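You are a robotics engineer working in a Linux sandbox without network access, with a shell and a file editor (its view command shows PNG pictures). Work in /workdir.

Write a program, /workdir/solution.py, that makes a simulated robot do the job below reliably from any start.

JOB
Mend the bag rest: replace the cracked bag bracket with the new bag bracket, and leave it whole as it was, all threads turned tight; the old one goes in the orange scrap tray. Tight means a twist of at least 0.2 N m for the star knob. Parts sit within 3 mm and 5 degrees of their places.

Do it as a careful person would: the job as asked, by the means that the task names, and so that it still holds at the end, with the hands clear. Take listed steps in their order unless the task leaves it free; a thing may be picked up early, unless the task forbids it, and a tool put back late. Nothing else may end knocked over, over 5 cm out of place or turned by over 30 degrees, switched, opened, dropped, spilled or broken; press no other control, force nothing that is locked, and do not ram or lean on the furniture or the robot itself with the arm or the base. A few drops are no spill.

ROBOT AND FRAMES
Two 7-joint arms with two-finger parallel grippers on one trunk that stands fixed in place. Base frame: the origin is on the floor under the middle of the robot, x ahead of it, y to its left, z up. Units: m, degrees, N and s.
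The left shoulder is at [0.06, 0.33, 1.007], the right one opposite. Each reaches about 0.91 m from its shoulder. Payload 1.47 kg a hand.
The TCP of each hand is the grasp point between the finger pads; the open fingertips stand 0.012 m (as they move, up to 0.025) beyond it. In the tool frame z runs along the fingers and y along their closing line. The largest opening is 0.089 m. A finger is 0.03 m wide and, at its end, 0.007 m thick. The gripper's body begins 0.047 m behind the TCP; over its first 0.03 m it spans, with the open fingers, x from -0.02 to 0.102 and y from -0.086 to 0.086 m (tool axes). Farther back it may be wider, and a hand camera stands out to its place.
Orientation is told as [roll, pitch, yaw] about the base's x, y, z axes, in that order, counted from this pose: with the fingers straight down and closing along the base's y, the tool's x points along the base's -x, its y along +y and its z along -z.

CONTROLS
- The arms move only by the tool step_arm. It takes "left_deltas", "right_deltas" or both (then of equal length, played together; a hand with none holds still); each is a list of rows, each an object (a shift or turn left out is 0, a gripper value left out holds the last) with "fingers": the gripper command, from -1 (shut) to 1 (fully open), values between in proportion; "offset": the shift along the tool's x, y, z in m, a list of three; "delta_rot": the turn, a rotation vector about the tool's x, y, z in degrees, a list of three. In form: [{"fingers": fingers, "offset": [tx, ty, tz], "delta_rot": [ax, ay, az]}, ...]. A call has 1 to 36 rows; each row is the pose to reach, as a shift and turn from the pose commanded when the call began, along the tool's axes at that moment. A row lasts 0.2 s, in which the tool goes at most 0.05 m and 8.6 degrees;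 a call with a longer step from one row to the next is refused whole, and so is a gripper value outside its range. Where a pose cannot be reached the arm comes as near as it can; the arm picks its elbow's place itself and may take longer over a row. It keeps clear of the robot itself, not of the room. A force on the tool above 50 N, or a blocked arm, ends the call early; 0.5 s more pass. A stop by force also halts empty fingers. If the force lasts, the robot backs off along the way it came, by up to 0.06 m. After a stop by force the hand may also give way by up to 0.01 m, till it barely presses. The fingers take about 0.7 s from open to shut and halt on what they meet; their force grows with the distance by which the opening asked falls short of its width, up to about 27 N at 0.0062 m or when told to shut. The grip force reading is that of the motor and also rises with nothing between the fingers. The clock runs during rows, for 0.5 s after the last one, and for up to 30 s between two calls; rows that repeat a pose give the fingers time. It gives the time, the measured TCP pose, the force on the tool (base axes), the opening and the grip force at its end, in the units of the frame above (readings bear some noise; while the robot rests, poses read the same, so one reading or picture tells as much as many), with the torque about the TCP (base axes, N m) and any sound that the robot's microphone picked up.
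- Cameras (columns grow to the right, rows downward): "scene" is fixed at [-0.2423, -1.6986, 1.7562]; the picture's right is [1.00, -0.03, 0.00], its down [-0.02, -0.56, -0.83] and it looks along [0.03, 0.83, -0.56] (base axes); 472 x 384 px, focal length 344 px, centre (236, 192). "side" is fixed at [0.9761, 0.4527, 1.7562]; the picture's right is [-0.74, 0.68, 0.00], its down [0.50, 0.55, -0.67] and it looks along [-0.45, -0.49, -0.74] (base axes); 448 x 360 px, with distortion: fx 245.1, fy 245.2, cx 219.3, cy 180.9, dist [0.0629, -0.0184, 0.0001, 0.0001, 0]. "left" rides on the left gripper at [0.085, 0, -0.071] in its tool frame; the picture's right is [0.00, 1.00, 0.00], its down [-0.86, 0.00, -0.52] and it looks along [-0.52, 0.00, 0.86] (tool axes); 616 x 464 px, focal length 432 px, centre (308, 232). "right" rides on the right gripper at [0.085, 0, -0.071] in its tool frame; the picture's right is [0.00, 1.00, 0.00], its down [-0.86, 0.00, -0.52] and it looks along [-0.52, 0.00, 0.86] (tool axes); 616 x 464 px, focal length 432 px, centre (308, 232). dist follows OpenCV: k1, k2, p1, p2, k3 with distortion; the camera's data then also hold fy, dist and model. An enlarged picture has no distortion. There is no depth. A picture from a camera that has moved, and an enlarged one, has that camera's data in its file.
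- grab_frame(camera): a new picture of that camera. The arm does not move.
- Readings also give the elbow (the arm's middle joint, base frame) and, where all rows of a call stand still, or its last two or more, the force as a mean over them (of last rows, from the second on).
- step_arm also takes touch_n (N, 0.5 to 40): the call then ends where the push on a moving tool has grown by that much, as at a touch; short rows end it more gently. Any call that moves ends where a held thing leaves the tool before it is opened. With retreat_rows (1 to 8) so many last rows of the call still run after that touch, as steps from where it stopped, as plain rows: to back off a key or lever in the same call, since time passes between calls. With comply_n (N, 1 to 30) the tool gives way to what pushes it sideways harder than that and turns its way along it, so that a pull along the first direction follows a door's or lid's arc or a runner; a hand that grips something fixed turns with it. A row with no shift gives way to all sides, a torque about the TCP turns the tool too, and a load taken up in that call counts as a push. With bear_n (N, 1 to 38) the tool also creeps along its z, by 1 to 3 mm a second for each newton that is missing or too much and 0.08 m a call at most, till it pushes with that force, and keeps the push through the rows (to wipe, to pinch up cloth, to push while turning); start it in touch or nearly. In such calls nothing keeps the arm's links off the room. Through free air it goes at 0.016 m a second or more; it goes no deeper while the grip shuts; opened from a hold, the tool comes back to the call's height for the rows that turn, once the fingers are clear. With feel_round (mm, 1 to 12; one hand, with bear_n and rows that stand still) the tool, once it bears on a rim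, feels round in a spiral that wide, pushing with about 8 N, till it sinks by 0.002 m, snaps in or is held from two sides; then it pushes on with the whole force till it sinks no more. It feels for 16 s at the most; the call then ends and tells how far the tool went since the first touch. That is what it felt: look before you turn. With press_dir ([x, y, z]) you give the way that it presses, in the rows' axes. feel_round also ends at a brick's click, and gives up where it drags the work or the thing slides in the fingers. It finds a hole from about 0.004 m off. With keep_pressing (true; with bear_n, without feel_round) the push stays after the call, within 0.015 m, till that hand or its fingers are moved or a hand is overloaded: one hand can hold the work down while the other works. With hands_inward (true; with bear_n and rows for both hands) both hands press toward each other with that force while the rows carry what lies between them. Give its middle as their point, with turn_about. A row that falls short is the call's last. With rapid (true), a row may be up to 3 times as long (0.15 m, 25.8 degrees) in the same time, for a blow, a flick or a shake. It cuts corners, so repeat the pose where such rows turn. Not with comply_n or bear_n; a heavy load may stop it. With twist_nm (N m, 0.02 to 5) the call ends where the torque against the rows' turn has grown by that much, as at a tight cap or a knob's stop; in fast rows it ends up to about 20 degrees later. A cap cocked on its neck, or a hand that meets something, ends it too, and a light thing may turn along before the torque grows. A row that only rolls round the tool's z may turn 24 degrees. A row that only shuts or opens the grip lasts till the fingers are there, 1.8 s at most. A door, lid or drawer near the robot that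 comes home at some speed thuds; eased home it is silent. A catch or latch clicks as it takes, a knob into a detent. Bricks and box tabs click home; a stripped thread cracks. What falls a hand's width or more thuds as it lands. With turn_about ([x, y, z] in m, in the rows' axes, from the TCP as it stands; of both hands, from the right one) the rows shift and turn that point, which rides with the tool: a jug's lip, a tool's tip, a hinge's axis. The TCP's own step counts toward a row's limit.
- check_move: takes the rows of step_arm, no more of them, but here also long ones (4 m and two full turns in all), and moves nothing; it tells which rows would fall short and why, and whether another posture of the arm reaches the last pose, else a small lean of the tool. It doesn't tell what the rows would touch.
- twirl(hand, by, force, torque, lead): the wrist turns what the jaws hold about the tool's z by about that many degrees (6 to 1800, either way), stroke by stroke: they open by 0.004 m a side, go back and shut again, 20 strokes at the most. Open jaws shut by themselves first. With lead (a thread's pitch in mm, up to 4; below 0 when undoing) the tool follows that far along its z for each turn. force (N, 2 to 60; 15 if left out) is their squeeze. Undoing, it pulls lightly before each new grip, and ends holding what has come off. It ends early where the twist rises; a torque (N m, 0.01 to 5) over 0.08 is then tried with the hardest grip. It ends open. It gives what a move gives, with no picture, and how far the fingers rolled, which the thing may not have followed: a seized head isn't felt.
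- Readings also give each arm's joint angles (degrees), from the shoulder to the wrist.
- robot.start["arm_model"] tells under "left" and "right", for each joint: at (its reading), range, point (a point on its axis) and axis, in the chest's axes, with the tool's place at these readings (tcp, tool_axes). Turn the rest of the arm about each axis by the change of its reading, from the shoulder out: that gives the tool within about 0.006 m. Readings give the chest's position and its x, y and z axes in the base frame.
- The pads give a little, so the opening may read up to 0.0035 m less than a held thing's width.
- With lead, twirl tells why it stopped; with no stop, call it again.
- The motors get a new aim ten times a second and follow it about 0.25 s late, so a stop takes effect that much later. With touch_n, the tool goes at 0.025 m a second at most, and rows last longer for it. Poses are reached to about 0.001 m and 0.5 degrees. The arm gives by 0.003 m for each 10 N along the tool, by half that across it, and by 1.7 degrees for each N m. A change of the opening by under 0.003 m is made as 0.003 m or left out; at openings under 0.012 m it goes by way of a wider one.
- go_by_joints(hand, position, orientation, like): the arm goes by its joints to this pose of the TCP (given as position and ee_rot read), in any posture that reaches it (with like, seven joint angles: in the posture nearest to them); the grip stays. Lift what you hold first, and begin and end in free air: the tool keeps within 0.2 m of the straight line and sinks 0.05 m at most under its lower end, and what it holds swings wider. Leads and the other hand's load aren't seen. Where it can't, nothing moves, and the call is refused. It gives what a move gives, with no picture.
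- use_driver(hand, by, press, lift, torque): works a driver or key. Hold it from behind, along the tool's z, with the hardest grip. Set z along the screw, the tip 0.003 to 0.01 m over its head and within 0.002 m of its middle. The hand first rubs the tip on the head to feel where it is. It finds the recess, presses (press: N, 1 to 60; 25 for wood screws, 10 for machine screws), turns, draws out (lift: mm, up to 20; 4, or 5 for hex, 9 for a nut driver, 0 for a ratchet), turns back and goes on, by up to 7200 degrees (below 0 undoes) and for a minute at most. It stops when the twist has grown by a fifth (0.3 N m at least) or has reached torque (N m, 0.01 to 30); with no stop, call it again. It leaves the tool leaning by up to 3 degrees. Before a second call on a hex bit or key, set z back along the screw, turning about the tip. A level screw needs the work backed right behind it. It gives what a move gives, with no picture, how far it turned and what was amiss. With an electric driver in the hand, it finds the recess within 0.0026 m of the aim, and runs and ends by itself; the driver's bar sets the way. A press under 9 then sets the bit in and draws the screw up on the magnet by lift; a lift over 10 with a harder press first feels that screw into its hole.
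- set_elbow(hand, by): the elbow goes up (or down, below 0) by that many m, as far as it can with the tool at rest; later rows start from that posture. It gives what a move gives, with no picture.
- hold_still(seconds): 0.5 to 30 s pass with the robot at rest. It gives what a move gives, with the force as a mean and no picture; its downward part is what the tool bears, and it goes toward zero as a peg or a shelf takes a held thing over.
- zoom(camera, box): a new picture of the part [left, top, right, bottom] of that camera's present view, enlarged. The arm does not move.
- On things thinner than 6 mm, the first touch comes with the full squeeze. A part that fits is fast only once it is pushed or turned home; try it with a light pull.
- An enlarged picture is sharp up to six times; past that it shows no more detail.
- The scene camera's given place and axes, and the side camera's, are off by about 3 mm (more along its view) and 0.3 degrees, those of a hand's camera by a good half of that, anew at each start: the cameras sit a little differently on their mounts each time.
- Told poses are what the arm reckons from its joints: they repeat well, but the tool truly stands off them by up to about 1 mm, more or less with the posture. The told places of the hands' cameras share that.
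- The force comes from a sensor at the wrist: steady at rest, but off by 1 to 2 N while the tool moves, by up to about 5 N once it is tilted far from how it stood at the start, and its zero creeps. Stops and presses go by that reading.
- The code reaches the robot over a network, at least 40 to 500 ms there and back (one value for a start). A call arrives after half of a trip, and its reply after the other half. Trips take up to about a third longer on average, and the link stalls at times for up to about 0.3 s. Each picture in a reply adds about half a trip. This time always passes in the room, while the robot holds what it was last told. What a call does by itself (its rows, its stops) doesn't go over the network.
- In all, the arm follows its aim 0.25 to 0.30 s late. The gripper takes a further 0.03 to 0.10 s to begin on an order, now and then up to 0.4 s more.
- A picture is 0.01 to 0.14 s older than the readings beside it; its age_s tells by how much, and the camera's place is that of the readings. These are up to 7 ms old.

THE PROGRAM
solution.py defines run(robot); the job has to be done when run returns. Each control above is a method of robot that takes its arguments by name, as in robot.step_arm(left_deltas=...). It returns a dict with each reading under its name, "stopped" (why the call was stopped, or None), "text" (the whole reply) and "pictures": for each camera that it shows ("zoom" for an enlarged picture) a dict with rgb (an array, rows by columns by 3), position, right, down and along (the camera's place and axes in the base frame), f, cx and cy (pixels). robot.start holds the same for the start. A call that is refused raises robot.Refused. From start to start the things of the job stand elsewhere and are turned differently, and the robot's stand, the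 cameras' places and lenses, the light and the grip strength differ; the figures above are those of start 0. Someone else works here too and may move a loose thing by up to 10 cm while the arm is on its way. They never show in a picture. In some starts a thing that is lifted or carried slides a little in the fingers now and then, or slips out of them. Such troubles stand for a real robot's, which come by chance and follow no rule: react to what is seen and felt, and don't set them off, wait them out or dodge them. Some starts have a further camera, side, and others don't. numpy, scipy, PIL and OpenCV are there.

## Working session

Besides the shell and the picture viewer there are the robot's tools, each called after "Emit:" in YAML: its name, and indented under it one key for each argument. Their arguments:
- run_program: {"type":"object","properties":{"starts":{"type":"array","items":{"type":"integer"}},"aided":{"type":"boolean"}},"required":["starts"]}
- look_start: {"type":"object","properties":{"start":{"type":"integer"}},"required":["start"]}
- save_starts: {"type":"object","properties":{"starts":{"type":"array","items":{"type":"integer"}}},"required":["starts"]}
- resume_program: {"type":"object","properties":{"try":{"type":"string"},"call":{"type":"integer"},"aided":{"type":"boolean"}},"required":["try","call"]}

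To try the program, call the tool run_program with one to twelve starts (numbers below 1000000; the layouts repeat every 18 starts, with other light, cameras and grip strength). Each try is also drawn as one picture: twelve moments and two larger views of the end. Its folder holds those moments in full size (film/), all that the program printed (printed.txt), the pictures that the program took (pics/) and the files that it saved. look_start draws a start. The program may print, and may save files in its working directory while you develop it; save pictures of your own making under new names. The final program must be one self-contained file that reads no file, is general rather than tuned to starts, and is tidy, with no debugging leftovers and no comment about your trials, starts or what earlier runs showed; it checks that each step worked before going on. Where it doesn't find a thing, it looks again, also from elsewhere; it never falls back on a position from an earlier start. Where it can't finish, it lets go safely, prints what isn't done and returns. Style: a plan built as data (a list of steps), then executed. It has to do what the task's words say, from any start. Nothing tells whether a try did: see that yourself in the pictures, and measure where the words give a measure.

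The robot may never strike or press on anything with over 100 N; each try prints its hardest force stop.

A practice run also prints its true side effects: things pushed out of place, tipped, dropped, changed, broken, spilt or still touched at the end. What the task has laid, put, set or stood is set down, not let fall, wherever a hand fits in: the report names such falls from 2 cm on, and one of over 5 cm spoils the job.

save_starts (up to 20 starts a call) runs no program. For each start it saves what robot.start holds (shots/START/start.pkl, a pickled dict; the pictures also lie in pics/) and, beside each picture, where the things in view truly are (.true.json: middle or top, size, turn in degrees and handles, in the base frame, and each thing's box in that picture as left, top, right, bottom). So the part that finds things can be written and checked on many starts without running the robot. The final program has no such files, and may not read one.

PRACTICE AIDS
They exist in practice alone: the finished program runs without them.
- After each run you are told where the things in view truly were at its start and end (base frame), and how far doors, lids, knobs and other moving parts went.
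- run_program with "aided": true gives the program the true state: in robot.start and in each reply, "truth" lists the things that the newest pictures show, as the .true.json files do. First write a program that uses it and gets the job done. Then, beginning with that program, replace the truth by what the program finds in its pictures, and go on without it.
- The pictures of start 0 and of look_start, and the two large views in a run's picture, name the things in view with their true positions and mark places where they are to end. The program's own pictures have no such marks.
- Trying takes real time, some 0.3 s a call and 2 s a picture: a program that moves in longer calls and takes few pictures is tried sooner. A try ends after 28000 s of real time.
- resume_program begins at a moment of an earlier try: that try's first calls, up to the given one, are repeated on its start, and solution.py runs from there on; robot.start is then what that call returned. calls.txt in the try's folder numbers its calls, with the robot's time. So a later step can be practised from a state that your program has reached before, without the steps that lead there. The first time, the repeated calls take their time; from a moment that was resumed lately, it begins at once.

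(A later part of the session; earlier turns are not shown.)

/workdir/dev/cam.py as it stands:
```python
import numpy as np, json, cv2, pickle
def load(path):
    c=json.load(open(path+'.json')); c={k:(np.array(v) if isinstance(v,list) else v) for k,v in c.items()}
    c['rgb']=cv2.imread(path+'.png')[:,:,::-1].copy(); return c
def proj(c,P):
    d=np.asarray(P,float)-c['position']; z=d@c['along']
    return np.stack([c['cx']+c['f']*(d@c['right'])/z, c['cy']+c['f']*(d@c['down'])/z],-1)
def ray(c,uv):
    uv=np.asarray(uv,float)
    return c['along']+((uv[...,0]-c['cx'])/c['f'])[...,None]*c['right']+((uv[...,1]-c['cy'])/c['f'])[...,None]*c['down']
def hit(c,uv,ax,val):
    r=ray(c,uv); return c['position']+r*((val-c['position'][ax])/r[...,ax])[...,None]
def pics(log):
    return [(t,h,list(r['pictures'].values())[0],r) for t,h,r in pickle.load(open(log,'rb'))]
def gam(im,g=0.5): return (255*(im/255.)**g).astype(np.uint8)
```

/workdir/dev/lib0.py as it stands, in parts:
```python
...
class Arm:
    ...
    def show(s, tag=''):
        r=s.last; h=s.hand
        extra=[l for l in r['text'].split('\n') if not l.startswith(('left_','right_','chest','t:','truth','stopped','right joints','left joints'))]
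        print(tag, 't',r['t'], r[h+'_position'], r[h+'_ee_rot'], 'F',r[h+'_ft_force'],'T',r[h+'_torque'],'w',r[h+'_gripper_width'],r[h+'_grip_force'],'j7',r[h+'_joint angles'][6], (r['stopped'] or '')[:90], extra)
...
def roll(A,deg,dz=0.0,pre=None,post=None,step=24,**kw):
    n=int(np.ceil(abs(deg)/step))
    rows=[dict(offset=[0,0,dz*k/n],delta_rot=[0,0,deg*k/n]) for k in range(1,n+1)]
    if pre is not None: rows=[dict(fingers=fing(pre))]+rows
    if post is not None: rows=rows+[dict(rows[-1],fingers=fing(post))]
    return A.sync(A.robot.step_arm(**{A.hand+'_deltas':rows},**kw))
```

View /tmp/m.png

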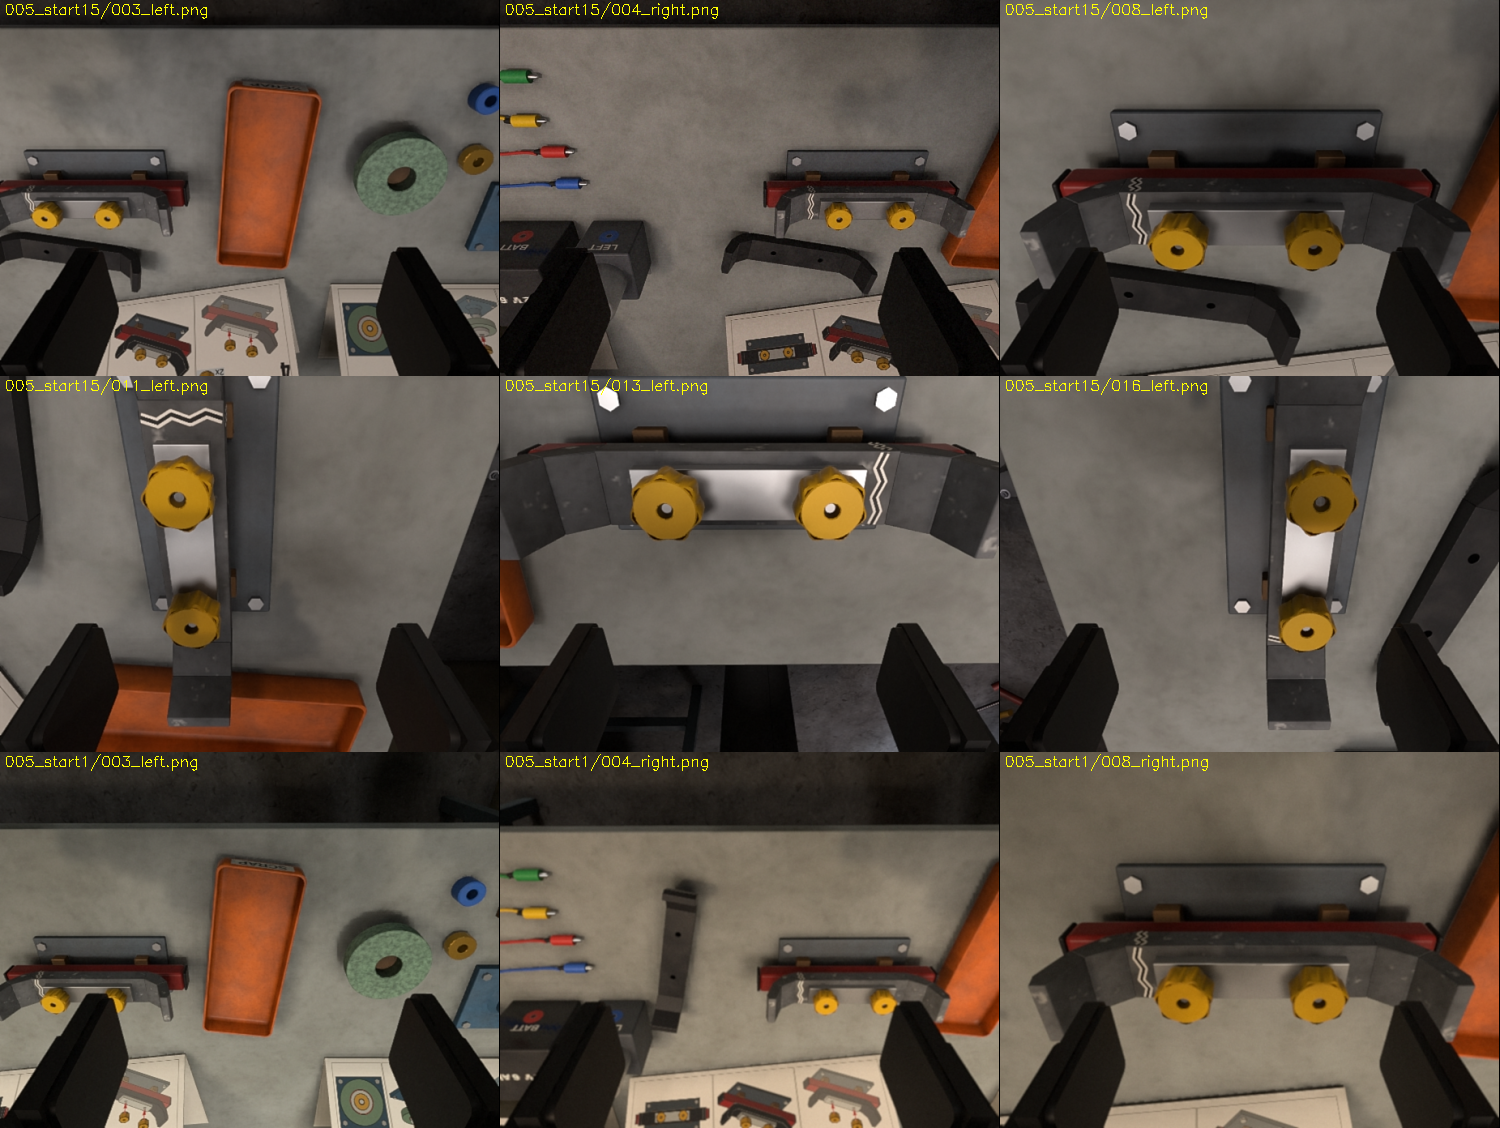

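View /tmp/m2.png

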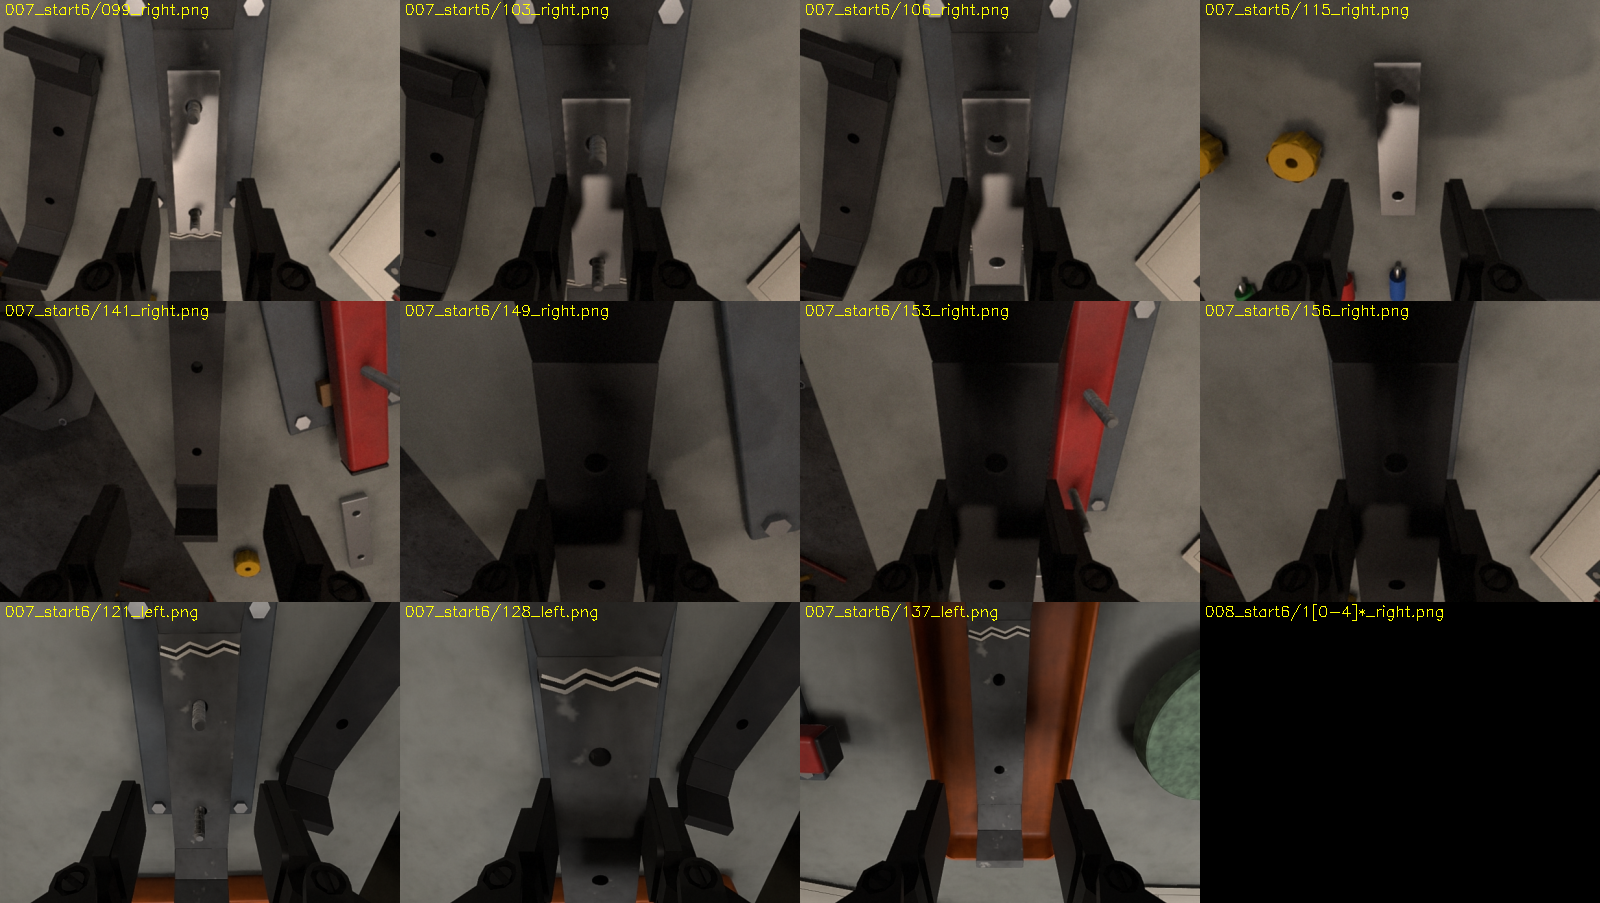

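```bash
cd /workdir; python - <<'E'
import sys; sys.path.insert(0,'dev')
from cam import *
L=pics('runs/006_start6/log.pkl')
ims=[gam(L[i][2]['rgb'],0.7) for i in (3,4,5)]
L=pics('runs/009_start6/log.pkl')
ims+=[gam(L[i][2]['rgb'],0.7) for i in (5,9)]
L=pics('runs/005_start14/log.pkl')
a=L[4][2]['rgb'][60:292,100:408]
ims+=[cv2.resize(a,(616,464),interpolation=cv2.INTER_CUBIC)]
ims=[cv2.resize(i,(616,464)) for i in ims]
cv2.imwrite('/tmp/m.png',np.vstack([np.hstack(ims[:3]),np.hstack(ims[3:])])[:,:,::-1])
r=L[4][3]; print(r.keys()); print({k:(v if k!='rgb' else v.shape) for k,v in L[4][2].items()}); print(r['truth'][0] if isinstance(r['truth'],list) else r['truth'].keys())
E
```

```text
dict_keys(['stopped', 'text', 'taken', 'truth', 'pictures'])
{'position': array([ 0.7368, -0.1261,  0.9557]), 'right': array([-0.0033, -1.    ,  0.0012]), 'down': array([-0.8547,  0.0034,  0.5191]), 'along': array([-5.191e-01,  7.000e-04, -8.547e-01]), 'f': 431.6, 'cx': 308.0, 'cy': 232.0, 'age_s': 0.04, 'rgb': (464, 616, 3)}
{'name': 'new bag bracket', 'centre': [0.602, -0.263, 0.765], 'size': [0.208, 0.036, 0.05], 'yaw': -82.0, 'tilt': 0, 'foot_top_z': [0.74, 0.79]}
```

View /tmp/m.png

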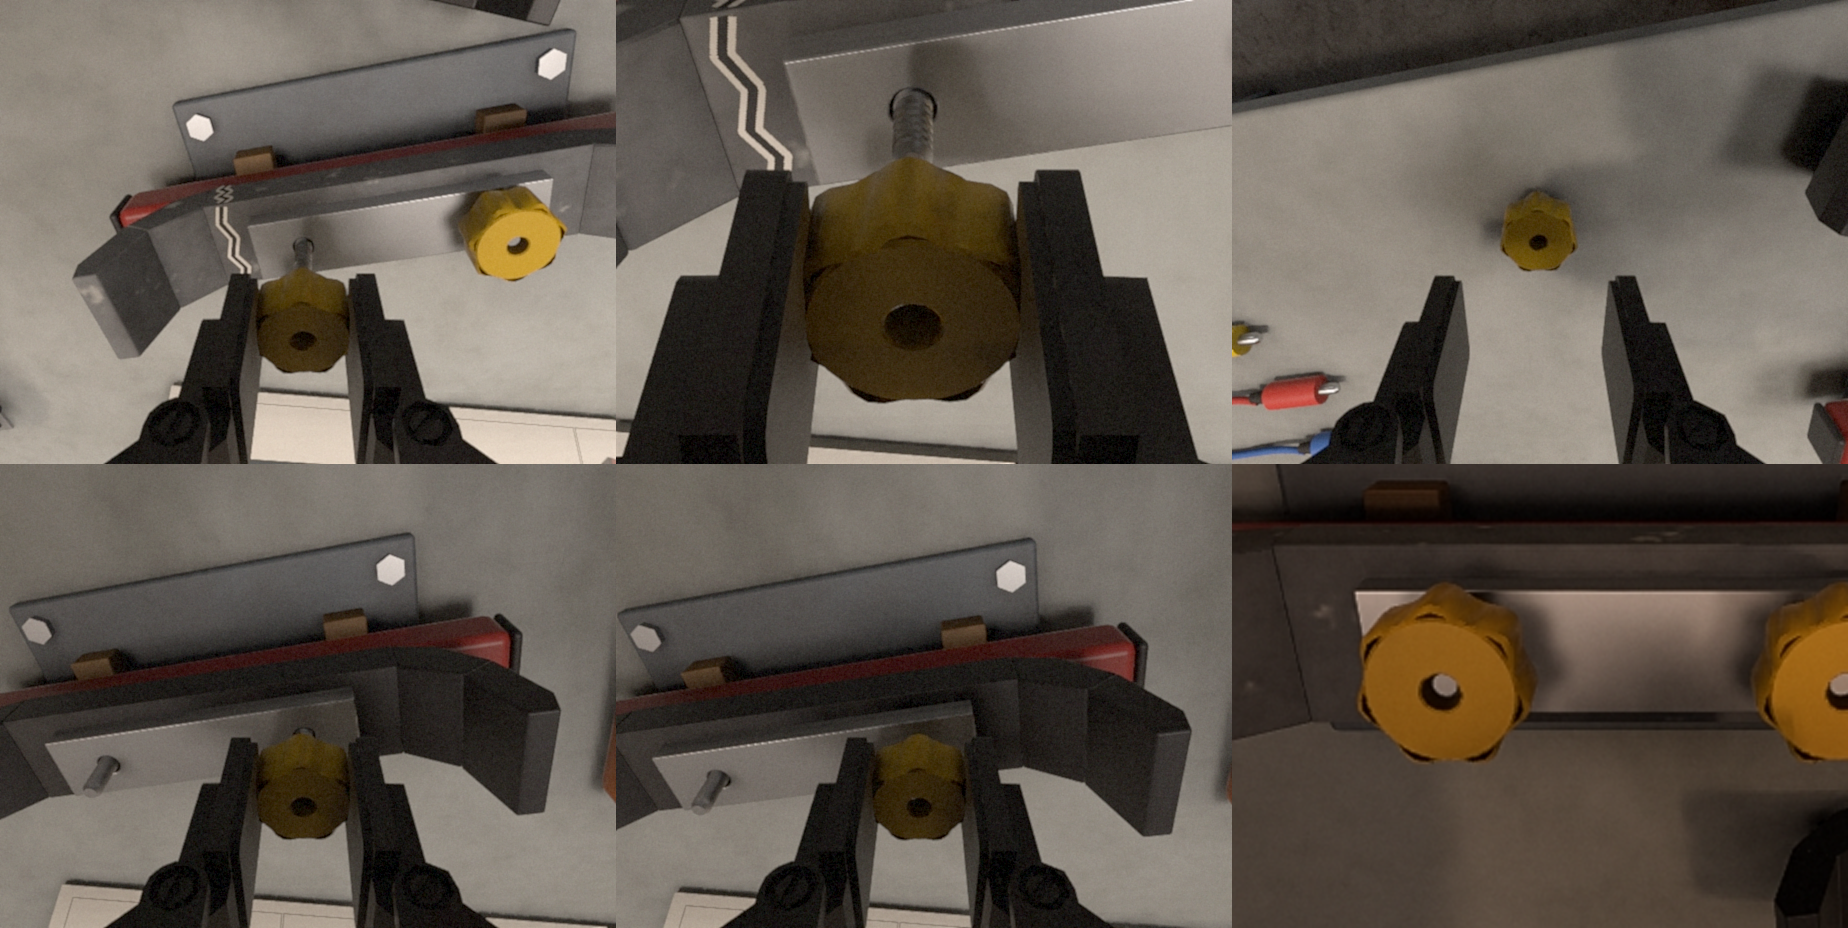

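```bash
mkdir -p /workdir/src; cd /workdir; df -h . | tail -1; python -c "import cv2,scipy,numpy,sys;print(cv2.__version__,scipy.__version__,numpy.__version__,sys.version)"
cat > src/a_head.py <<'E'
"""Mend the bag rest: swap the cracked bag bracket for the new one.

The job is the list PLAN at the end of this file. Each step looks for its part with a hand
camera, moves it, and checks the result by sight, grip width, height or torque. A step that
goes wrong is begun again from what the cameras show. Units: m, degrees, N.
"""
import itertools
from dataclasses import dataclass

import cv2
import numpy as np
from scipy import ndimage
from scipy.optimize import least_squares
from scipy.spatial.transform import Rotation

# The bag rest. Heights are above the bench.
STUD_PITCH = 0.068
STUD_TOP = 0.080
BRACKET_SEAT, PLATE_SEAT, KNOB_SEAT = 0.042, 0.058, 0.066
THREAD_LEAD, THREAD_TURNS = 0.001, 6
TIGHT, TIGHT_AIM = 0.2, 0.28
TRAY_FLOOR = 0.004

# The robot.
SHOULDER = (0.06, 0.33, 1.007)
ARM_LENGTH, WRIST_BACK, WRIST_ASIDE = 0.649, 0.247, 0.076
ROLL_RANGE = (27.0, 337.0)      # the tool's yaw, counted from the arm's own bearing
FULL_OPEN = 0.089
FINGER_HALF = 0.015
SIDE_GIVE, AXIAL_GIVE = 0.00015, 0.0003     # m for each N


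class Mishap(Exception):
    """Something did not go as planned; the step may be tried again."""


# ---------------------------------------------------------------- frames

def frame(position=(0, 0, 0), yaw=0.0, pitch=0.0, roll=0.0):
    """A 4 x 4 pose from a position and turns about the x, y and z axes, in that order."""
    pose = np.eye(4)
    pose[:3, :3] = Rotation.from_euler("xyz", [roll, pitch, yaw], degrees=True).as_matrix()
    pose[:3, 3] = position
    return pose


FINGERS_DOWN = np.diag([-1.0, 1.0, -1.0, 1.0])
inverse = np.linalg.inv


def raised(pose, height):
    return frame((0, 0, height)) @ pose


def placed(pose, points):
    """Points of a part's own frame in the frame that its pose is given in."""
    return np.asarray(points, float) @ pose[:3, :3].T + pose[:3, 3]


def nudged(pose, changes):
    """The pose after each change: a shift and a rotation vector in its own axes."""
    changes = np.atleast_2d(changes)
    steps = np.tile(np.eye(4), (len(changes), 1, 1))
    steps[:, :3, 3] = changes[:, :3]
    steps[:, :3, :3] = Rotation.from_rotvec(changes[:, 3:], degrees=True).as_matrix()
    return pose @ steps


def heading(pose):
    return np.degrees(np.arctan2(pose[1, 0], pose[0, 0]))


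def tilt(pose):
    return np.degrees(np.arccos(np.clip(pose[2, 2], -1, 1)))


def apart(one, other):
    return np.linalg.norm(one[:3, 3] - other[:3, 3])


def wrapped(angle, period=360.0):
    return (angle + period / 2) % period - period / 2


def grid(*axes):
    return np.stack(np.meshgrid(*axes, indexing="ij"), -1).reshape(-1, len(axes))


def span(low, high, step):
    return np.linspace(low, high, max(2, int(np.ceil((high - low) / step)) + 1))


def ring(radius, height, count):
    angles = np.arange(count) * 2 * np.pi / count
    return np.stack([radius * np.cos(angles), radius * np.sin(angles), np.full(count, height)], 1)


E
cat > src/b_parts.py <<'E'
# ---------------------------------------------------------------- shapes

class Edges:
    """A part's edges as short segments, each with its two faces' normals and a weight."""

    def __init__(self):
        self.ends, self.normals = np.zeros((0, 2, 3)), np.zeros((0, 2, 3))
        self.outline, self.inner = np.zeros(0), np.zeros(0)

    def add(self, start, end, normals, outline, inner, step):
        """An edge weighs `outline` where one of its faces is seen and `inner` where both are."""
        count = max(1, round(np.linalg.norm(np.subtract(end, start)) / step))
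        points = np.linspace(start, end, count + 1)
        self.ends = np.concatenate([self.ends, np.stack([points[:-1], points[1:]], 1)])
        self.normals = np.concatenate([self.normals, np.tile(normals, (count, 1, 1))])
        self.outline = np.append(self.outline, np.full(count, outline))
        self.inner = np.append(self.inner, np.full(count, inner))

    def add_hole(self, centre, radius, weight, count=8):
        rim = centre + ring(radius * (1 + 3.3 / count ** 2), 0, count)
        for start, end in zip(rim, np.roll(rim, -1, 0)):
            self.add(start, end, [(0, 0, 1), (0, 0, 1)], weight, weight, 1)


class Prism:
    """A part with one side profile all across its width. Its origin is the middle of its foot."""

    turns = (0, 180)

    def __init__(self, half_profile, width, channel, step, inner=0.5, hole_height=None):
        half = np.array(half_profile, float)
        self.profile = np.concatenate([half, half[::-1] * (-1, 1)])
        self.width, self.channel = width, channel
        self.length, self.height = 2 * half[:, 0].max(), half[:, 1].max()
        self.middle_height = half[-1, 1]
        following = np.roll(self.profile, -1, 0)
        run = following - self.profile
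        normals = np.stack([run[:, 1], 0 * run[:, 0], -run[:, 0]], 1)
        self.edges, points = Edges(), []
        for k, ((x0, z0), (x1, z1)) in enumerate(zip(self.profile, following)):
            for y in (-width / 2, width / 2):
                self.edges.add((x0, y, z0), (x1, y, z1), [normals[k], (0, y, 0)], 1, inner, step)
            self.edges.add((x0, -width / 2, z0), (x0, width / 2, z0),
                           [normals[k - 1], normals[k]], 1.5, inner, step)
            for share, y in grid(span(0, 1, 0.004 / np.hypot(*run[k])), span(-width / 2, width / 2, 0.004)):
                points.append((x0 + share * (x1 - x0), y, z0 + share * (z1 - z0)))
        self.points = np.array(points)
        if hole_height:
            for x in (-STUD_PITCH / 2, STUD_PITCH / 2):
                self.edges.add_hole((x, 0, hole_height), 0.0039, 1)


class Knob:
    """The star knob: seven lobes over a hub, with a hole through its middle."""

    turns = tuple(range(0, 360, 30))
    width, length, height, lobes = 0.025, 0.026, 0.018, 7
    channel = "gold"

    def __init__(self):
        self.hull = np.concatenate([ring(0.008, 0, 14), ring(0.0118, self.height, 21)] + [
            placed(frame(yaw=aside), ring(radius, height, self.lobes))
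            for aside, radius in ((-9, 0.0126), (0, 0.0131), (9, 0.0126)) for height in (0.0045, 0.0165)])
        self.points = np.concatenate([ring(r, z, 16) for r in (0.004, 0.009, 0.013) for z in (0, self.height)])
        self.edges = Edges()
        self.edges.add_hole((0, 0, self.height), 0.003, 1, 12)


BRACKET = Prism([(0.068, 0), (0.098, 0.0135), (0.104, 0.047), (0.095, 0.050), (0.0905, 0.0255),
                 (0.068, 0.016)], 0.036, "grey", 0.018, hole_height=0.016)
PLATE = Prism([(0.052, 0), (0.052, 0.008)], 0.024, "grey", 0.012, hole_height=0.008)
TRAY = Prism([(0.123, 0), (0.125, 0.030)], 0.100, "orange", 0.025, inner=0)
REST_BAR = Prism([(0.113, 0), (0.113, BRACKET_SEAT)], 0.034, "grey", 1)
REST_FOOT = Prism([(0.078, 0), (0.078, 0.011)], 0.096, "grey", 1)
KNOB = Knob()


def fingertip(width):
    """How far the fingertips stand beyond the TCP at an opening."""
    return np.interp(width, (0, 0.026, 0.045, 0.06, FULL_OPEN), (0.0258, 0.0264, 0.0252, 0.0225, 0.0137))


def hand_points(width):
    """Points on the underside of the hand, in the tool frame."""
    half, across = width / 2, (-FINGER_HALF, 0, FINGER_HALF)
    finger = [(x, side * (half + y), z) for x in across for side in (-1, 1) for y, z in (
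        (0, fingertip(width)), (0.007, fingertip(width)), (0.017, 0.008), (0.028, -0.02),
        (0.04, -0.035), (0.05, -0.047))]
    return np.concatenate([
        finger,
        grid(span(-0.028, 0.028, 0.014), span(-0.052, 0.052, 0.014), [-0.047]),
        grid(span(0.042, 0.11, 0.014), span(-0.02, 0.02, 0.014), [-0.06]),
        grid((-0.06, -0.044), span(-0.03, 0.03, 0.015), [-0.082]),
        ring(0.055, -0.13, 16)])


E
cat > src/c_vision.py <<'E'
# ---------------------------------------------------------------- seeing

class View:
    """One picture of a hand camera, with the places that the hand itself hides."""

    def __init__(self, picture, tool, width, camera_error):
        self.raw = np.asarray(picture["rgb"], np.uint8)
        self.focal, self.centre = picture["f"], np.array([picture["cx"], picture["cy"]])
        self.told = np.eye(4)
        self.told[:3] = np.column_stack([picture[k] for k in ("right", "down", "along", "position")])
        self.camera, self.tool = self.told, tool
        self.clear = np.ones(self.raw.shape[:2], np.uint8)
        self.clear[:3], self.clear[-3:], self.clear[:, :3], self.clear[:, -3:] = 0, 0, 0, 0
        half, tip = width / 2, fingertip(width) + 0.002
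        for side in (-1, 1):
            finger = [(x, side * (half + y), z) for x in (-0.016, 0.016) for y, z in (
                (-0.0012, tip), (0.009, tip), (0.02, 0.008), (0.05, -0.035), (-0.0012, -0.035))]
            self.clear &= 1 - self.silhouette(placed(tool, finger))
        self.correct(camera_error)
        self.cache = {}

    def correct(self, camera_error):
        self.camera = nudged(self.told, camera_error)[0]

    def project(self, points):
        local = (points - self.camera[:3, 3]) @ self.camera[:3, :3]
        return self.centre + self.focal * local[..., :2] / np.maximum(local[..., 2:], 1e-3)

    def cast(self, pixels, height):
        """Where the rays through pixels meet a level plane."""
        slopes = (np.asarray(pixels, float) - self.centre) / self.focal
        rays = slopes @ self.camera[:3, :2].T + self.camera[:3, 2]
        return self.camera[:3, 3] + rays * (height - self.camera[2, 3]) / np.minimum(rays[..., 2:], -1e-3)

    def scale(self, point):
        """Pixels to the metre at a point."""
        return self.focal / max((point - self.camera[:3, 3]) @ self.camera[:3, 2], 0.02)

    def silhouette(self, points):
        mask = np.zeros(self.raw.shape[:2], np.uint8)
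        corners = np.clip(self.project(points), -5000, 5000).round().astype(np.int32)
        return cv2.fillConvexPoly(mask, cv2.convexHull(corners), 1)

    def under(self, mask, points):
        """The mask's values where points show in the picture; 0 outside it."""
        u, v = np.moveaxis(self.project(points).round().astype(int), -1, 0)
        inside = (u >= 0) & (u < mask.shape[1]) & (v >= 0) & (v < mask.shape[0])
        return mask[v * inside, u * inside] * inside

    def channel(self, name):
        """The picture as one number a pixel: brightness, or how yellow or orange it is."""
        if name not in self.cache:
            rgb = cv2.GaussianBlur(self.raw.astype(np.float32), (0, 0), 0.7)
            spread = (rgb.max(2) - rgb.min(2)) / (rgb.max(2) + 1)
            neutral = rgb[(spread < 0.35) & (rgb.max(2) > 50) & (rgb.max(2) < 240)]
            if len(neutral) > 1000:
                cast = np.median(neutral / neutral.mean(1, keepdims=True), 0)
                rgb = rgb / cast
            red, green, blue = np.moveaxis(rgb, 2, 0)
            hue = (green - blue) / np.maximum(red - blue, 1)
            vivid = np.clip(((red - blue) / (red + blue + 12) - 0.2) / 0.2, 0, 1)
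            self.cache.update(
                grey=np.log(rgb.mean(2) + 8), spread=(rgb.max(2) - rgb.min(2)) / (rgb.max(2) + 10),
                gold=np.log(np.maximum(red - blue, 0) + 8),
                yellow=vivid * np.clip((0.29 - abs(hue - 0.74)) / 0.08, 0, 1),
                orange=vivid * np.clip((0.22 - abs(hue - 0.33)) / 0.08, 0, 1))
        return self.cache[name]

    def steps(self, name, blur):
        """The channel's gradient, scaled to the height of a step, and where it can be trusted."""
        key = name, round(blur, 1)
        if key not in self.cache:
            smooth = cv2.GaussianBlur(self.channel(name), (0, 0), blur)
            dv, du = np.gradient(smooth * 2.5 * blur)
            trusted = cv2.distanceTransform(self.clear, cv2.DIST_L2, 3) > blur
            self.cache[key] = np.dstack([du, dv, trusted]).astype(np.float32)
        return self.cache[key]


def edge_match(view, part, poses, blur, samples=5):
    """For each pose: how well the part's edges lie on the picture's, and the share in view."""
    edges, turns, places = part.edges, poses[:, :3, :3], poses[:, :3, 3]
    ends = edges.ends.reshape(-1, 3) @ turns.transpose(0, 2, 1) + places[:, None]
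    ends = view.project(ends).astype(np.float32).reshape(len(poses), -1, 2, 2)
    run = ends[:, :, 1] - ends[:, :, 0]
    steps = view.steps(part.channel, blur)
    found = sum(cv2.remap(steps, ends[:, :, 0] + np.float32((k + 0.5) / samples) * run, None,
                          cv2.INTER_LINEAR) for k in range(samples)) / samples
    length = np.linalg.norm(run, axis=2) + 1e-6
    across = abs(found[..., 0] * run[..., 1] - found[..., 1] * run[..., 0]) / length
    along = abs(found[..., 0] * run[..., 0] + found[..., 1] * run[..., 1]) / length
    contrast = np.maximum(across - along, 0)
    eye = np.einsum("kji,kj->ki", turns, view.camera[:3, 3] - places)
    facing = eye @ edges.normals.reshape(-1, 3).T > (edges.normals * edges.ends[:, :1]).sum(2).ravel()
    faces = facing.reshape(len(poses), -1, 2).sum(2)
    weight = (faces == 1) * edges.outline + (faces == 2) * edges.inner
    seen = weight * found[..., 2] ** 2
    match = (seen * contrast / (contrast + 0.15)).sum(1) / (seen.sum(1) + 1e-6)
    return match, seen.sum(1) / (weight.sum(1) + 1e-6)


def merit(match, share):
    """A match counts for more, the more of the part it rests on."""
    return 0.2 + (match - 0.2) * np.sqrt(share)


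def fit_edges(view, part, pose, spread):
    """Refine a pose within the given spread. Returns it with its match and its share in view."""
    random, spread = np.random.default_rng(0), np.array(spread, float)
    scale = view.scale(pose[:3, 3])
    best, width = np.zeros(6), spread
    for share in (1, 0.5, 0.25, 0.12):
        blur = max(1.0, 0.4 * share * spread[:3].max() * scale)
        for _ in range(4):
            changes = best + width * random.standard_normal((150, 6))
            changes[0] = best
            doubt = 0.002 * ((changes / (spread + 1e-9)) ** 2).sum(1)
            worth = merit(*edge_match(view, part, nudged(pose, changes), blur)) - doubt
            elite = changes[np.argsort(-worth)[:15]]
            best, width = elite[:5].mean(0), elite.std(0) * 1.2 + 0.08 * share * spread
    pose = nudged(pose, best)
    match, share = edge_match(view, part, pose, max(1.0, 0.0004 * scale))
    return pose[0], match[0], share[0]


def search_edges(view, part, centres, count=6):
    """The best level poses of a part over some places for its middle, refined, best first."""
    if not len(centres):
        return []
    step = part.width / 6
    blur = max(1.0, 0.5 * step * view.scale(centres.mean(0)))
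    yaws = np.arange(0, 180, np.degrees(2.5 * step / part.length))
    poses = np.array([frame(yaw=yaw) for yaw in yaws])[None].repeat(len(centres), 0)
    poses[:, :, :3, 3] = centres[:, None]
    poses = poses.reshape(-1, 4, 4)
    worth = np.concatenate([merit(*edge_match(view, part, poses[k:k + 2000], blur, 1))
                            for k in range(0, len(poses), 2000)])
    fits = []
    while len(fits) < count and worth.max() > 0:
        pose = poses[worth.argmax()]
        worth[np.linalg.norm(poses[:, :3, 3] - pose[:3, 3], axis=1) < 2.5 * step] = 0
        fits.append(fit_edges(view, part, pose, (step, 0.7 * step, 0, 0, 0, 3)))
    return sorted(fits, key=lambda fit: -merit(*fit[1:]))


def yellow_blobs(view):
    """The outlines of the yellow patches that lie wholly in view."""
    mask = cv2.morphologyEx((view.channel("yellow") > 0.5).astype(np.uint8), cv2.MORPH_OPEN, np.ones((3, 3)))
    mask = cv2.morphologyEx(mask, cv2.MORPH_CLOSE, np.ones((5, 5)))
    outlines = cv2.findContours(mask, cv2.RETR_EXTERNAL, cv2.CHAIN_APPROX_NONE)[0]
    outlines = [o[:, 0] for o in outlines if cv2.contourArea(o) > 120]
    return [o for o in outlines if view.clear[o[:, 1], o[:, 0]].mean() > 0.7]


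def fit_outline(view, outline, pose, spread):
    """Fit the knob to a patch's outline. Returns the pose and the misfit in metres."""
    directions = ring(1, 0, 36)[:, :2].T
    reach = (outline @ directions).max(0) + 0.4
    scale, spread = view.scale(pose[:3, 3]), np.array(spread, float)

    def misfit(units, lobe):
        posed = nudged(pose, units * spread)[0] @ frame(yaw=lobe + 10 * units[5])
        model = (view.project(placed(posed, KNOB.hull)) @ directions).max(0)
        return np.append((model - reach) / (0.0004 * scale), units * (1, 1, 1, 1, 1, 0.01))

    fits = [least_squares(misfit, np.zeros(6), args=(lobe,), loss="soft_l1", diff_step=1e-3, max_nfev=15)
            for lobe in np.arange(3) * 120 / KNOB.lobes]
    best = min(fits, key=lambda fit: fit.cost)
    return nudged(pose, best.x * spread)[0], 0.0004 * np.sqrt(np.mean(best.fun[:-6] ** 2))


def upright_knobs(view, height):
    """The poses of the knobs that stand with their feet at a height."""
    knobs = []
    for outline in yellow_blobs(view):
        middle = view.cast((outline.min(0) + outline.max(0)) / 2, height + 0.011)
        pose, misfit = fit_outline(view, outline, frame((*middle[:2], height)), (0.01, 0.01, 0, 0, 0, 0))
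        if misfit < 0.0012:
            pose, match, _ = fit_edges(view, KNOB, pose, (0.0008, 0.0008, 0, 0, 0, 0))
            if match > 0.4:
                knobs.append(pose)
    return knobs


def sight_rest(view):
    """The rest's frame on the bench, from the nearest pair of knobs a stud pitch apart."""
    eye, found = view.camera[:3, 3], []
    for pair in itertools.combinations(yellow_blobs(view), 2):
        rays = view.cast([(o.min(0) + o.max(0)) / 2 for o in pair], eye[2] - 1) - eye
        middles = eye + rays * STUD_PITCH / np.linalg.norm(rays[0] - rays[1])
        sizes = [np.sqrt(cv2.contourArea(cv2.convexHull(o))) / view.scale(m) for o, m in zip(pair, middles)]
        if all(0.021 < size < 0.028 for size in sizes):
            dx, dy, _ = middles[1] - middles[0]
            foot = middles.mean(0) - (0, 0, KNOB_SEAT + 0.011)
            found.append(frame(foot, np.degrees(np.arctan2(dy, dx)) % 180))
    return max(found, key=lambda pose: pose[2, 3], default=None)


def bare_bench(view, rest):
    """Which pixels show the bare bench top: smooth, grey, and reaching to before the rest."""
    grey, steps = view.channel("grey"), view.steps("grey", 1.5)
    smooth = (np.hypot(steps[..., 0], steps[..., 1]) < 0.07) & (view.channel("spread") < 0.14)
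    smooth &= view.clear > 0
    level = np.percentile(grey[smooth], 70)
    labels, count = ndimage.label(ndimage.binary_opening(smooth & (grey > level - 0.75), iterations=2))
    bench = np.zeros_like(smooth)
    for label in np.flatnonzero(np.bincount(labels.ravel())[1:] > 600) + 1:
        patch = labels == label
        nearest = view.cast(np.argwhere(patch)[::20, ::-1], rest[2, 3])[:, 0].min()
        if nearest < rest[0, 3] + 0.08 and np.percentile(grey[patch], 80) > level - 0.3:
            bench |= patch
    return ndimage.binary_closing(bench, iterations=2), level


E
cat > dev/t1.py <<'E'
import sys,time,pickle,json,glob; sys.path.insert(0,'dev')
exec(open('src/a_head.py').read()+open('src/b_parts.py').read()+open('src/c_vision.py').read())
from cam import pics
MOUNT=np.eye(4); MOUNT[:3]=np.column_stack([(0,1,0),(-.8555,0,-.5178),(-.5178,0,.8555),(0.085,0,-0.071)])
def view_of(p,w=0.089):
    T=np.eye(4); T[:3]=np.column_stack([p[k] for k in ("right","down","along","position")])
    return View(p,T@inverse(MOUNT),w,np.zeros(6))
def draw(v,fits,extra=None,g=0.6):
    im=(255*(v.raw/255.)**g).astype(np.uint8).copy()
    im[v.clear==0,2]=90
    if extra is not None: im[extra,1]=np.minimum(255,im[extra,1].astype(int)+60)
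    for part,pose in fits:
        for a,b in v.project(placed(pose,part.edges.ends)):
            cv2.line(im,tuple((a*16).astype(int)),tuple((b*16).astype(int)),(255,0,255),1,cv2.LINE_AA,4)
        if part is KNOB:
            cv2.polylines(im,[cv2.convexHull((v.project(placed(pose,KNOB.hull))*16).astype(np.int32))],True,(0,255,255),1,cv2.LINE_AA,4)
    return im
def save(ims,cols,out='/tmp/m.png',s=1):
    ims=[cv2.resize(i,None,fx=s,fy=s,interpolation=cv2.INTER_AREA) for i in ims]
    while len(ims)%cols: ims.append(ims[0]*0)
    cv2.imwrite(out,np.vstack([np.hstack(ims[i:i+cols]) for i in range(0,len(ims),cols)])[:,:,::-1])
def P(T): return f"({T[0,3]:.4f},{T[1,3]:.4f},{T[2,3]:.4f}) yaw {heading(T):.1f} tilt {tilt(T):.1f}"
E
cat > dev/t2.py <<'E'
exec(open('dev/t1.py').read())
ims=[]
for s in (15,17,1,14):
    for tag,h,p,r in pics(f'runs/005_start{s}/log.pkl'):
        v=view_of(p); t=time.time()
        rest=sight_rest(v)
        ks=upright_knobs(v,0.806)
        print(s,tag,h,None if rest is None else P(rest),[np.round(k[:2,3],4).tolist() for k in ks],round(time.time()-t,2))
        if tag=='survey':
            b,level=bare_bench(v,frame((0.7,0,0.74)))
            fits=[(KNOB,k) for k in ks]
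            for part,mask in ((TRAY,v.channel('orange')>0.5),(BRACKET,(v.channel('grey')<level-0.4)&(v.clear>0))):
                t=time.time(); st=part.width/6
                c=grid(np.arange(0.52,0.92,st),np.arange(-0.6,0.6,st),[0.74])
                c=c[v.under(mask,c+(0,0,part.middle_height))>0]
                f=search_edges(v,part,c)
                print('    ',len(c),[(P(a)[:-9],round(m,2),round(sh,2)) for a,m,sh in f[:3]],round(time.time()-t,2))
                fits+=[(part,a) for a,_,_ in f[:1]]
            print('     true',[(x['name'],x['centre'],x['yaw']) for x in r['truth'] if x['name'] in('new bag bracket','orange scrap tray')])
            ims.append(draw(v,fits,b))
save(ims,3,s=0.85)
E
python dev/t2.py
```

```text
/dev/vda        252G  1.6G   80G   2% /
4.12.0 1.16.1 2.3.5 3.13.15 (main, Aug  5 2026, 12:25:43) [GCC 15.3.0]
15 survey left (0.6780,0.0231,0.7426) yaw 90.0 tilt 0.0 [[0.6123, 0.4349]] 0.24
     91 [('(0.6838,0.2255,0.7400) yaw 174.4', np.float64(0.65), np.float64(1.0)), ('(0.6838,0.2256,0.7400) yaw 174.4', np.float64(0.65), np.float64(1.0)), ('(0.6838,0.2255,0.7400) yaw 174.3', np.float64(0.65), np.float64(1.0))] 0.35
     1011 [('(0.7836,-0.1034,0.7400) yaw 84.4', np.float64(0.71), np.float64(0.11)), ('(0.7831,-0.1224,0.7400) yaw 86.7', np.float64(0.7), np.float64(0.11)), ('(0.6818,0.0369,0.7400) yaw 89.1', np.float64(0.35), np.float64(1.0))] 0.98
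     true [('new bag bracket', [0.794, -0.039, 0.765], -101.0), ('orange scrap tray', [0.68, 0.228, 0.755], -6.0)]
15 survey right (0.6762,0.0227,0.7453) yaw 90.0 tilt 0.0 [] 0.2
     32 [('(0.7049,0.2299,0.7400) yaw 174.2', np.float64(0.64), np.float64(0.18)), ('(0.7535,0.2252,0.7400) yaw 174.5', np.float64(0.63), np.float64(0.18)), ('(0.7984,0.2354,0.7400) yaw 156.6', np.float64(0.31), np.float64(0.09))] 0.27
     1397 [('(0.7948,-0.0406,0.7400) yaw 78.6', np.float64(0.73), np.float64(0.97)), ('(0.7947,-0.0406,0.7400) yaw 78.6', np.float64(0.73), np.float64(0.97)), ('(0.6824,0.0286,0.7400) yaw 91.4', np.float64(0.35), np.float64(1.0))] 1.13
     true [('new bag bracket', [0.794, -0.039, 0.765], -101.0), ('orange scrap tray', [0.68, 0.228, 0.755], -6.0)]
15 cal0 left (0.6774,0.0230,0.7431) yaw 90.4 tilt 0.0 [] 0.14
15 cal90 left (0.6823,0.0242,0.7381) yaw 90.0 tilt 0.0 [] 0.15
15 cal180 left (0.6810,0.0248,0.7412) yaw 90.0 tilt 0.0 [] 0.14
15 cal270 left (0.6801,0.0239,0.7390) yaw 89.6 tilt 0.0 [] 0.14
17 survey left (0.6795,-0.0287,0.7414) yaw 89.9 tilt 0.0 [] 0.14
     92 [('(0.6894,0.1846,0.7400) yaw 4.1', np.float64(0.66), np.float64(1.0)), ('(0.6894,0.1847,0.7400) yaw 4.1', np.float64(0.66), np.float64(1.0)), ('(0.6895,0.1846,0.7400) yaw 4.1', np.float64(0.66), np.float64(1.0))] 0.3
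     1111 [('(0.6819,-0.0244,0.7400) yaw 88.4', np.float64(0.32), np.float64(1.0)), ('(0.6818,-0.0149,0.7400) yaw 90.6', np.float64(0.32), np.float64(1.0)), ('(0.6818,-0.0764,0.7400) yaw 87.9', np.float64(0.31), np.float64(0.85))] 1.03
     true [('new bag bracket', [0.795, -0.087, 0.765], 92.0), ('orange scrap tray', [0.684, 0.187, 0.755], 4.0)]
17 survey right (0.6790,-0.0237,0.7434) yaw 90.0 tilt 0.0 [] 0.2
     8 [('(0.8239,0.1835,0.7400) yaw 146.4', np.float64(0.59), np.float64(0.05)), ('(0.7809,0.1420,0.7400) yaw 143.1', np.float64(0.08), np.float64(0.11)), ('(0.6569,-0.1007,0.7400) yaw 67.5', np.float64(0.03), np.float64(0.97))] 0.14
     1434 [('(0.7971,-0.0851,0.7400) yaw 92.2', np.float64(0.74), np.float64(0.83)), ('(0.7971,-0.0851,0.7400) yaw 92.2', np.float64(0.74), np.float64(0.83)), ('(0.7971,-0.0849,0.7400) yaw 92.1', np.float64(0.74), np.float64(0.83))] 1.13
     true [('new bag bracket', [0.795, -0.087, 0.765], 92.0), ('orange scrap tray', [0.684, 0.187, 0.755], 4.0)]
17 cal0 right (0.6760,-0.0233,0.7475) yaw 90.1 tilt 0.0 [] 0.14
17 cal90 right (0.6812,-0.0231,0.7427) yaw 89.8 tilt 0.0 [] 0.14
17 cal180 right (0.6814,-0.0232,0.7454) yaw 90.0 tilt 0.0 [] 0.14
17 cal270 right (0.6807,-0.0234,0.7428) yaw 90.4 tilt 0.0 [] 0.14
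1 survey left None [[0.6508, 0.2913]] 0.14
     88 [('(0.7149,0.0680,0.7400) yaw 172.4', np.float64(0.66), np.float64(1.0)), ('(0.7148,0.0680,0.7400) yaw 172.4', np.float64(0.66), np.float64(1.0)), ('(0.7149,0.0680,0.7400) yaw 172.5', np.float64(0.66), np.float64(1.0))] 0.3
     1428 [('(0.7249,-0.1084,0.7400) yaw 87.7', np.float64(0.33), np.float64(1.0)), ('(0.7319,-0.1084,0.7400) yaw 90.1', np.float64(0.33), np.float64(1.0)), ('(0.7363,-0.1071,0.7400) yaw 93.4', np.float64(0.33), np.float64(0.89))] 1.18
     true [('new bag bracket', [0.705, -0.345, 0.765], 168.0), ('orange scrap tray', [0.71, 0.066, 0.755], -8.0)]
1 survey right None [[0.7294, -0.159]] 0.15
     50 [('(0.7113,0.0702,0.7400) yaw 173.1', np.float64(0.79), np.float64(0.22)), ('(0.6809,0.0739,0.7400) yaw -6.5', np.float64(0.79), np.float64(0.22)), ('(0.7232,0.0683,0.7400) yaw 172.8', np.float64(0.8), np.float64(0.21))] 0.29
     1481 [('(0.7061,-0.3434,0.7400) yaw 167.7', np.float64(0.61), np.float64(1.0)), ('(0.7062,-0.3435,0.7400) yaw 167.7', np.float64(0.61), np.float64(1.0)), ('(0.7724,-0.3584,0.7400) yaw 166.3', np.float64(0.41), np.float64(1.0))] 1.27
     true [('new bag bracket', [0.705, -0.345, 0.765], 168.0), ('orange scrap tray', [0.71, 0.066, 0.755], -8.0)]
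1 cal0 right (0.7284,-0.1243,0.7425) yaw 90.2 tilt 0.0 [] 0.16
1 cal90 right (0.7319,-0.1274,0.7378) yaw 89.9 tilt 0.0 [] 0.14
1 cal180 right (0.7295,-0.1259,0.7411) yaw 90.2 tilt 0.0 [] 0.14
1 cal270 right (0.7297,-0.1232,0.7375) yaw 90.2 tilt 0.0 [] 0.14
14 survey left (0.6757,-0.1262,0.7422) yaw 89.5 tilt 0.0 [] 0.16
     91 [('(0.7404,0.0623,0.7400) yaw 172.9', np.float64(0.67), np.float64(1.0)), ('(0.7404,0.0623,0.7400) yaw 173.0', np.float64(0.67), np.float64(1.0)), ('(0.7404,0.0623,0.7400) yaw 172.9', np.float64(0.67), np.float64(1.0))] 0.29
     934 [('(0.6787,-0.1110,0.7400) yaw 89.1', np.float64(0.35), np.float64(1.0)), ('(0.6788,-0.1111,0.7400) yaw 89.3', np.float64(0.35), np.float64(1.0)), ('(0.6813,-0.0829,0.7400) yaw 85.4', np.float64(0.3), np.float64(1.0))] 0.94
     true [('new bag bracket', [0.602, -0.263, 0.765], -82.0), ('orange scrap tray', [0.742, 0.063, 0.755], -7.0)]
14 survey right (0.6815,-0.1271,0.7391) yaw 89.5 tilt 0.0 [] 0.18
     49 [('(0.7518,0.0615,0.7400) yaw 173.2', np.float64(0.65), np.float64(0.18)), ('(0.8188,0.0807,0.7400) yaw 162.7', np.float64(0.45), np.float64(0.07)), ('(0.8473,0.0293,0.7400) yaw 158.7', np.float64(0.36), np.float64(0.14))] 0.25
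     1318 [('(0.6045,-0.2649,0.7400) yaw 98.3', np.float64(0.67), np.float64(1.0)), ('(0.6843,-0.1327,0.7400) yaw 90.2', np.float64(0.35), np.float64(1.0)), ('(0.5959,-0.1968,0.7400) yaw 95.8', np.float64(0.33), np.float64(1.0))] 1.11
     true [('new bag bracket', [0.602, -0.263, 0.765], -82.0), ('orange scrap tray', [0.742, 0.063, 0.755], -7.0)]
14 cal0 right (0.6797,-0.1269,0.7416) yaw 89.7 tilt 0.0 [] 0.14
14 cal90 right (0.6807,-0.1276,0.7384) yaw 89.5 tilt 0.0 [] 0.15
14 cal180 right (0.6799,-0.1252,0.7398) yaw 89.9 tilt 0.0 [] 0.13
14 cal270 right (0.6828,-0.1238,0.7369) yaw 89.8 tilt 0.0 [] 0.14
```

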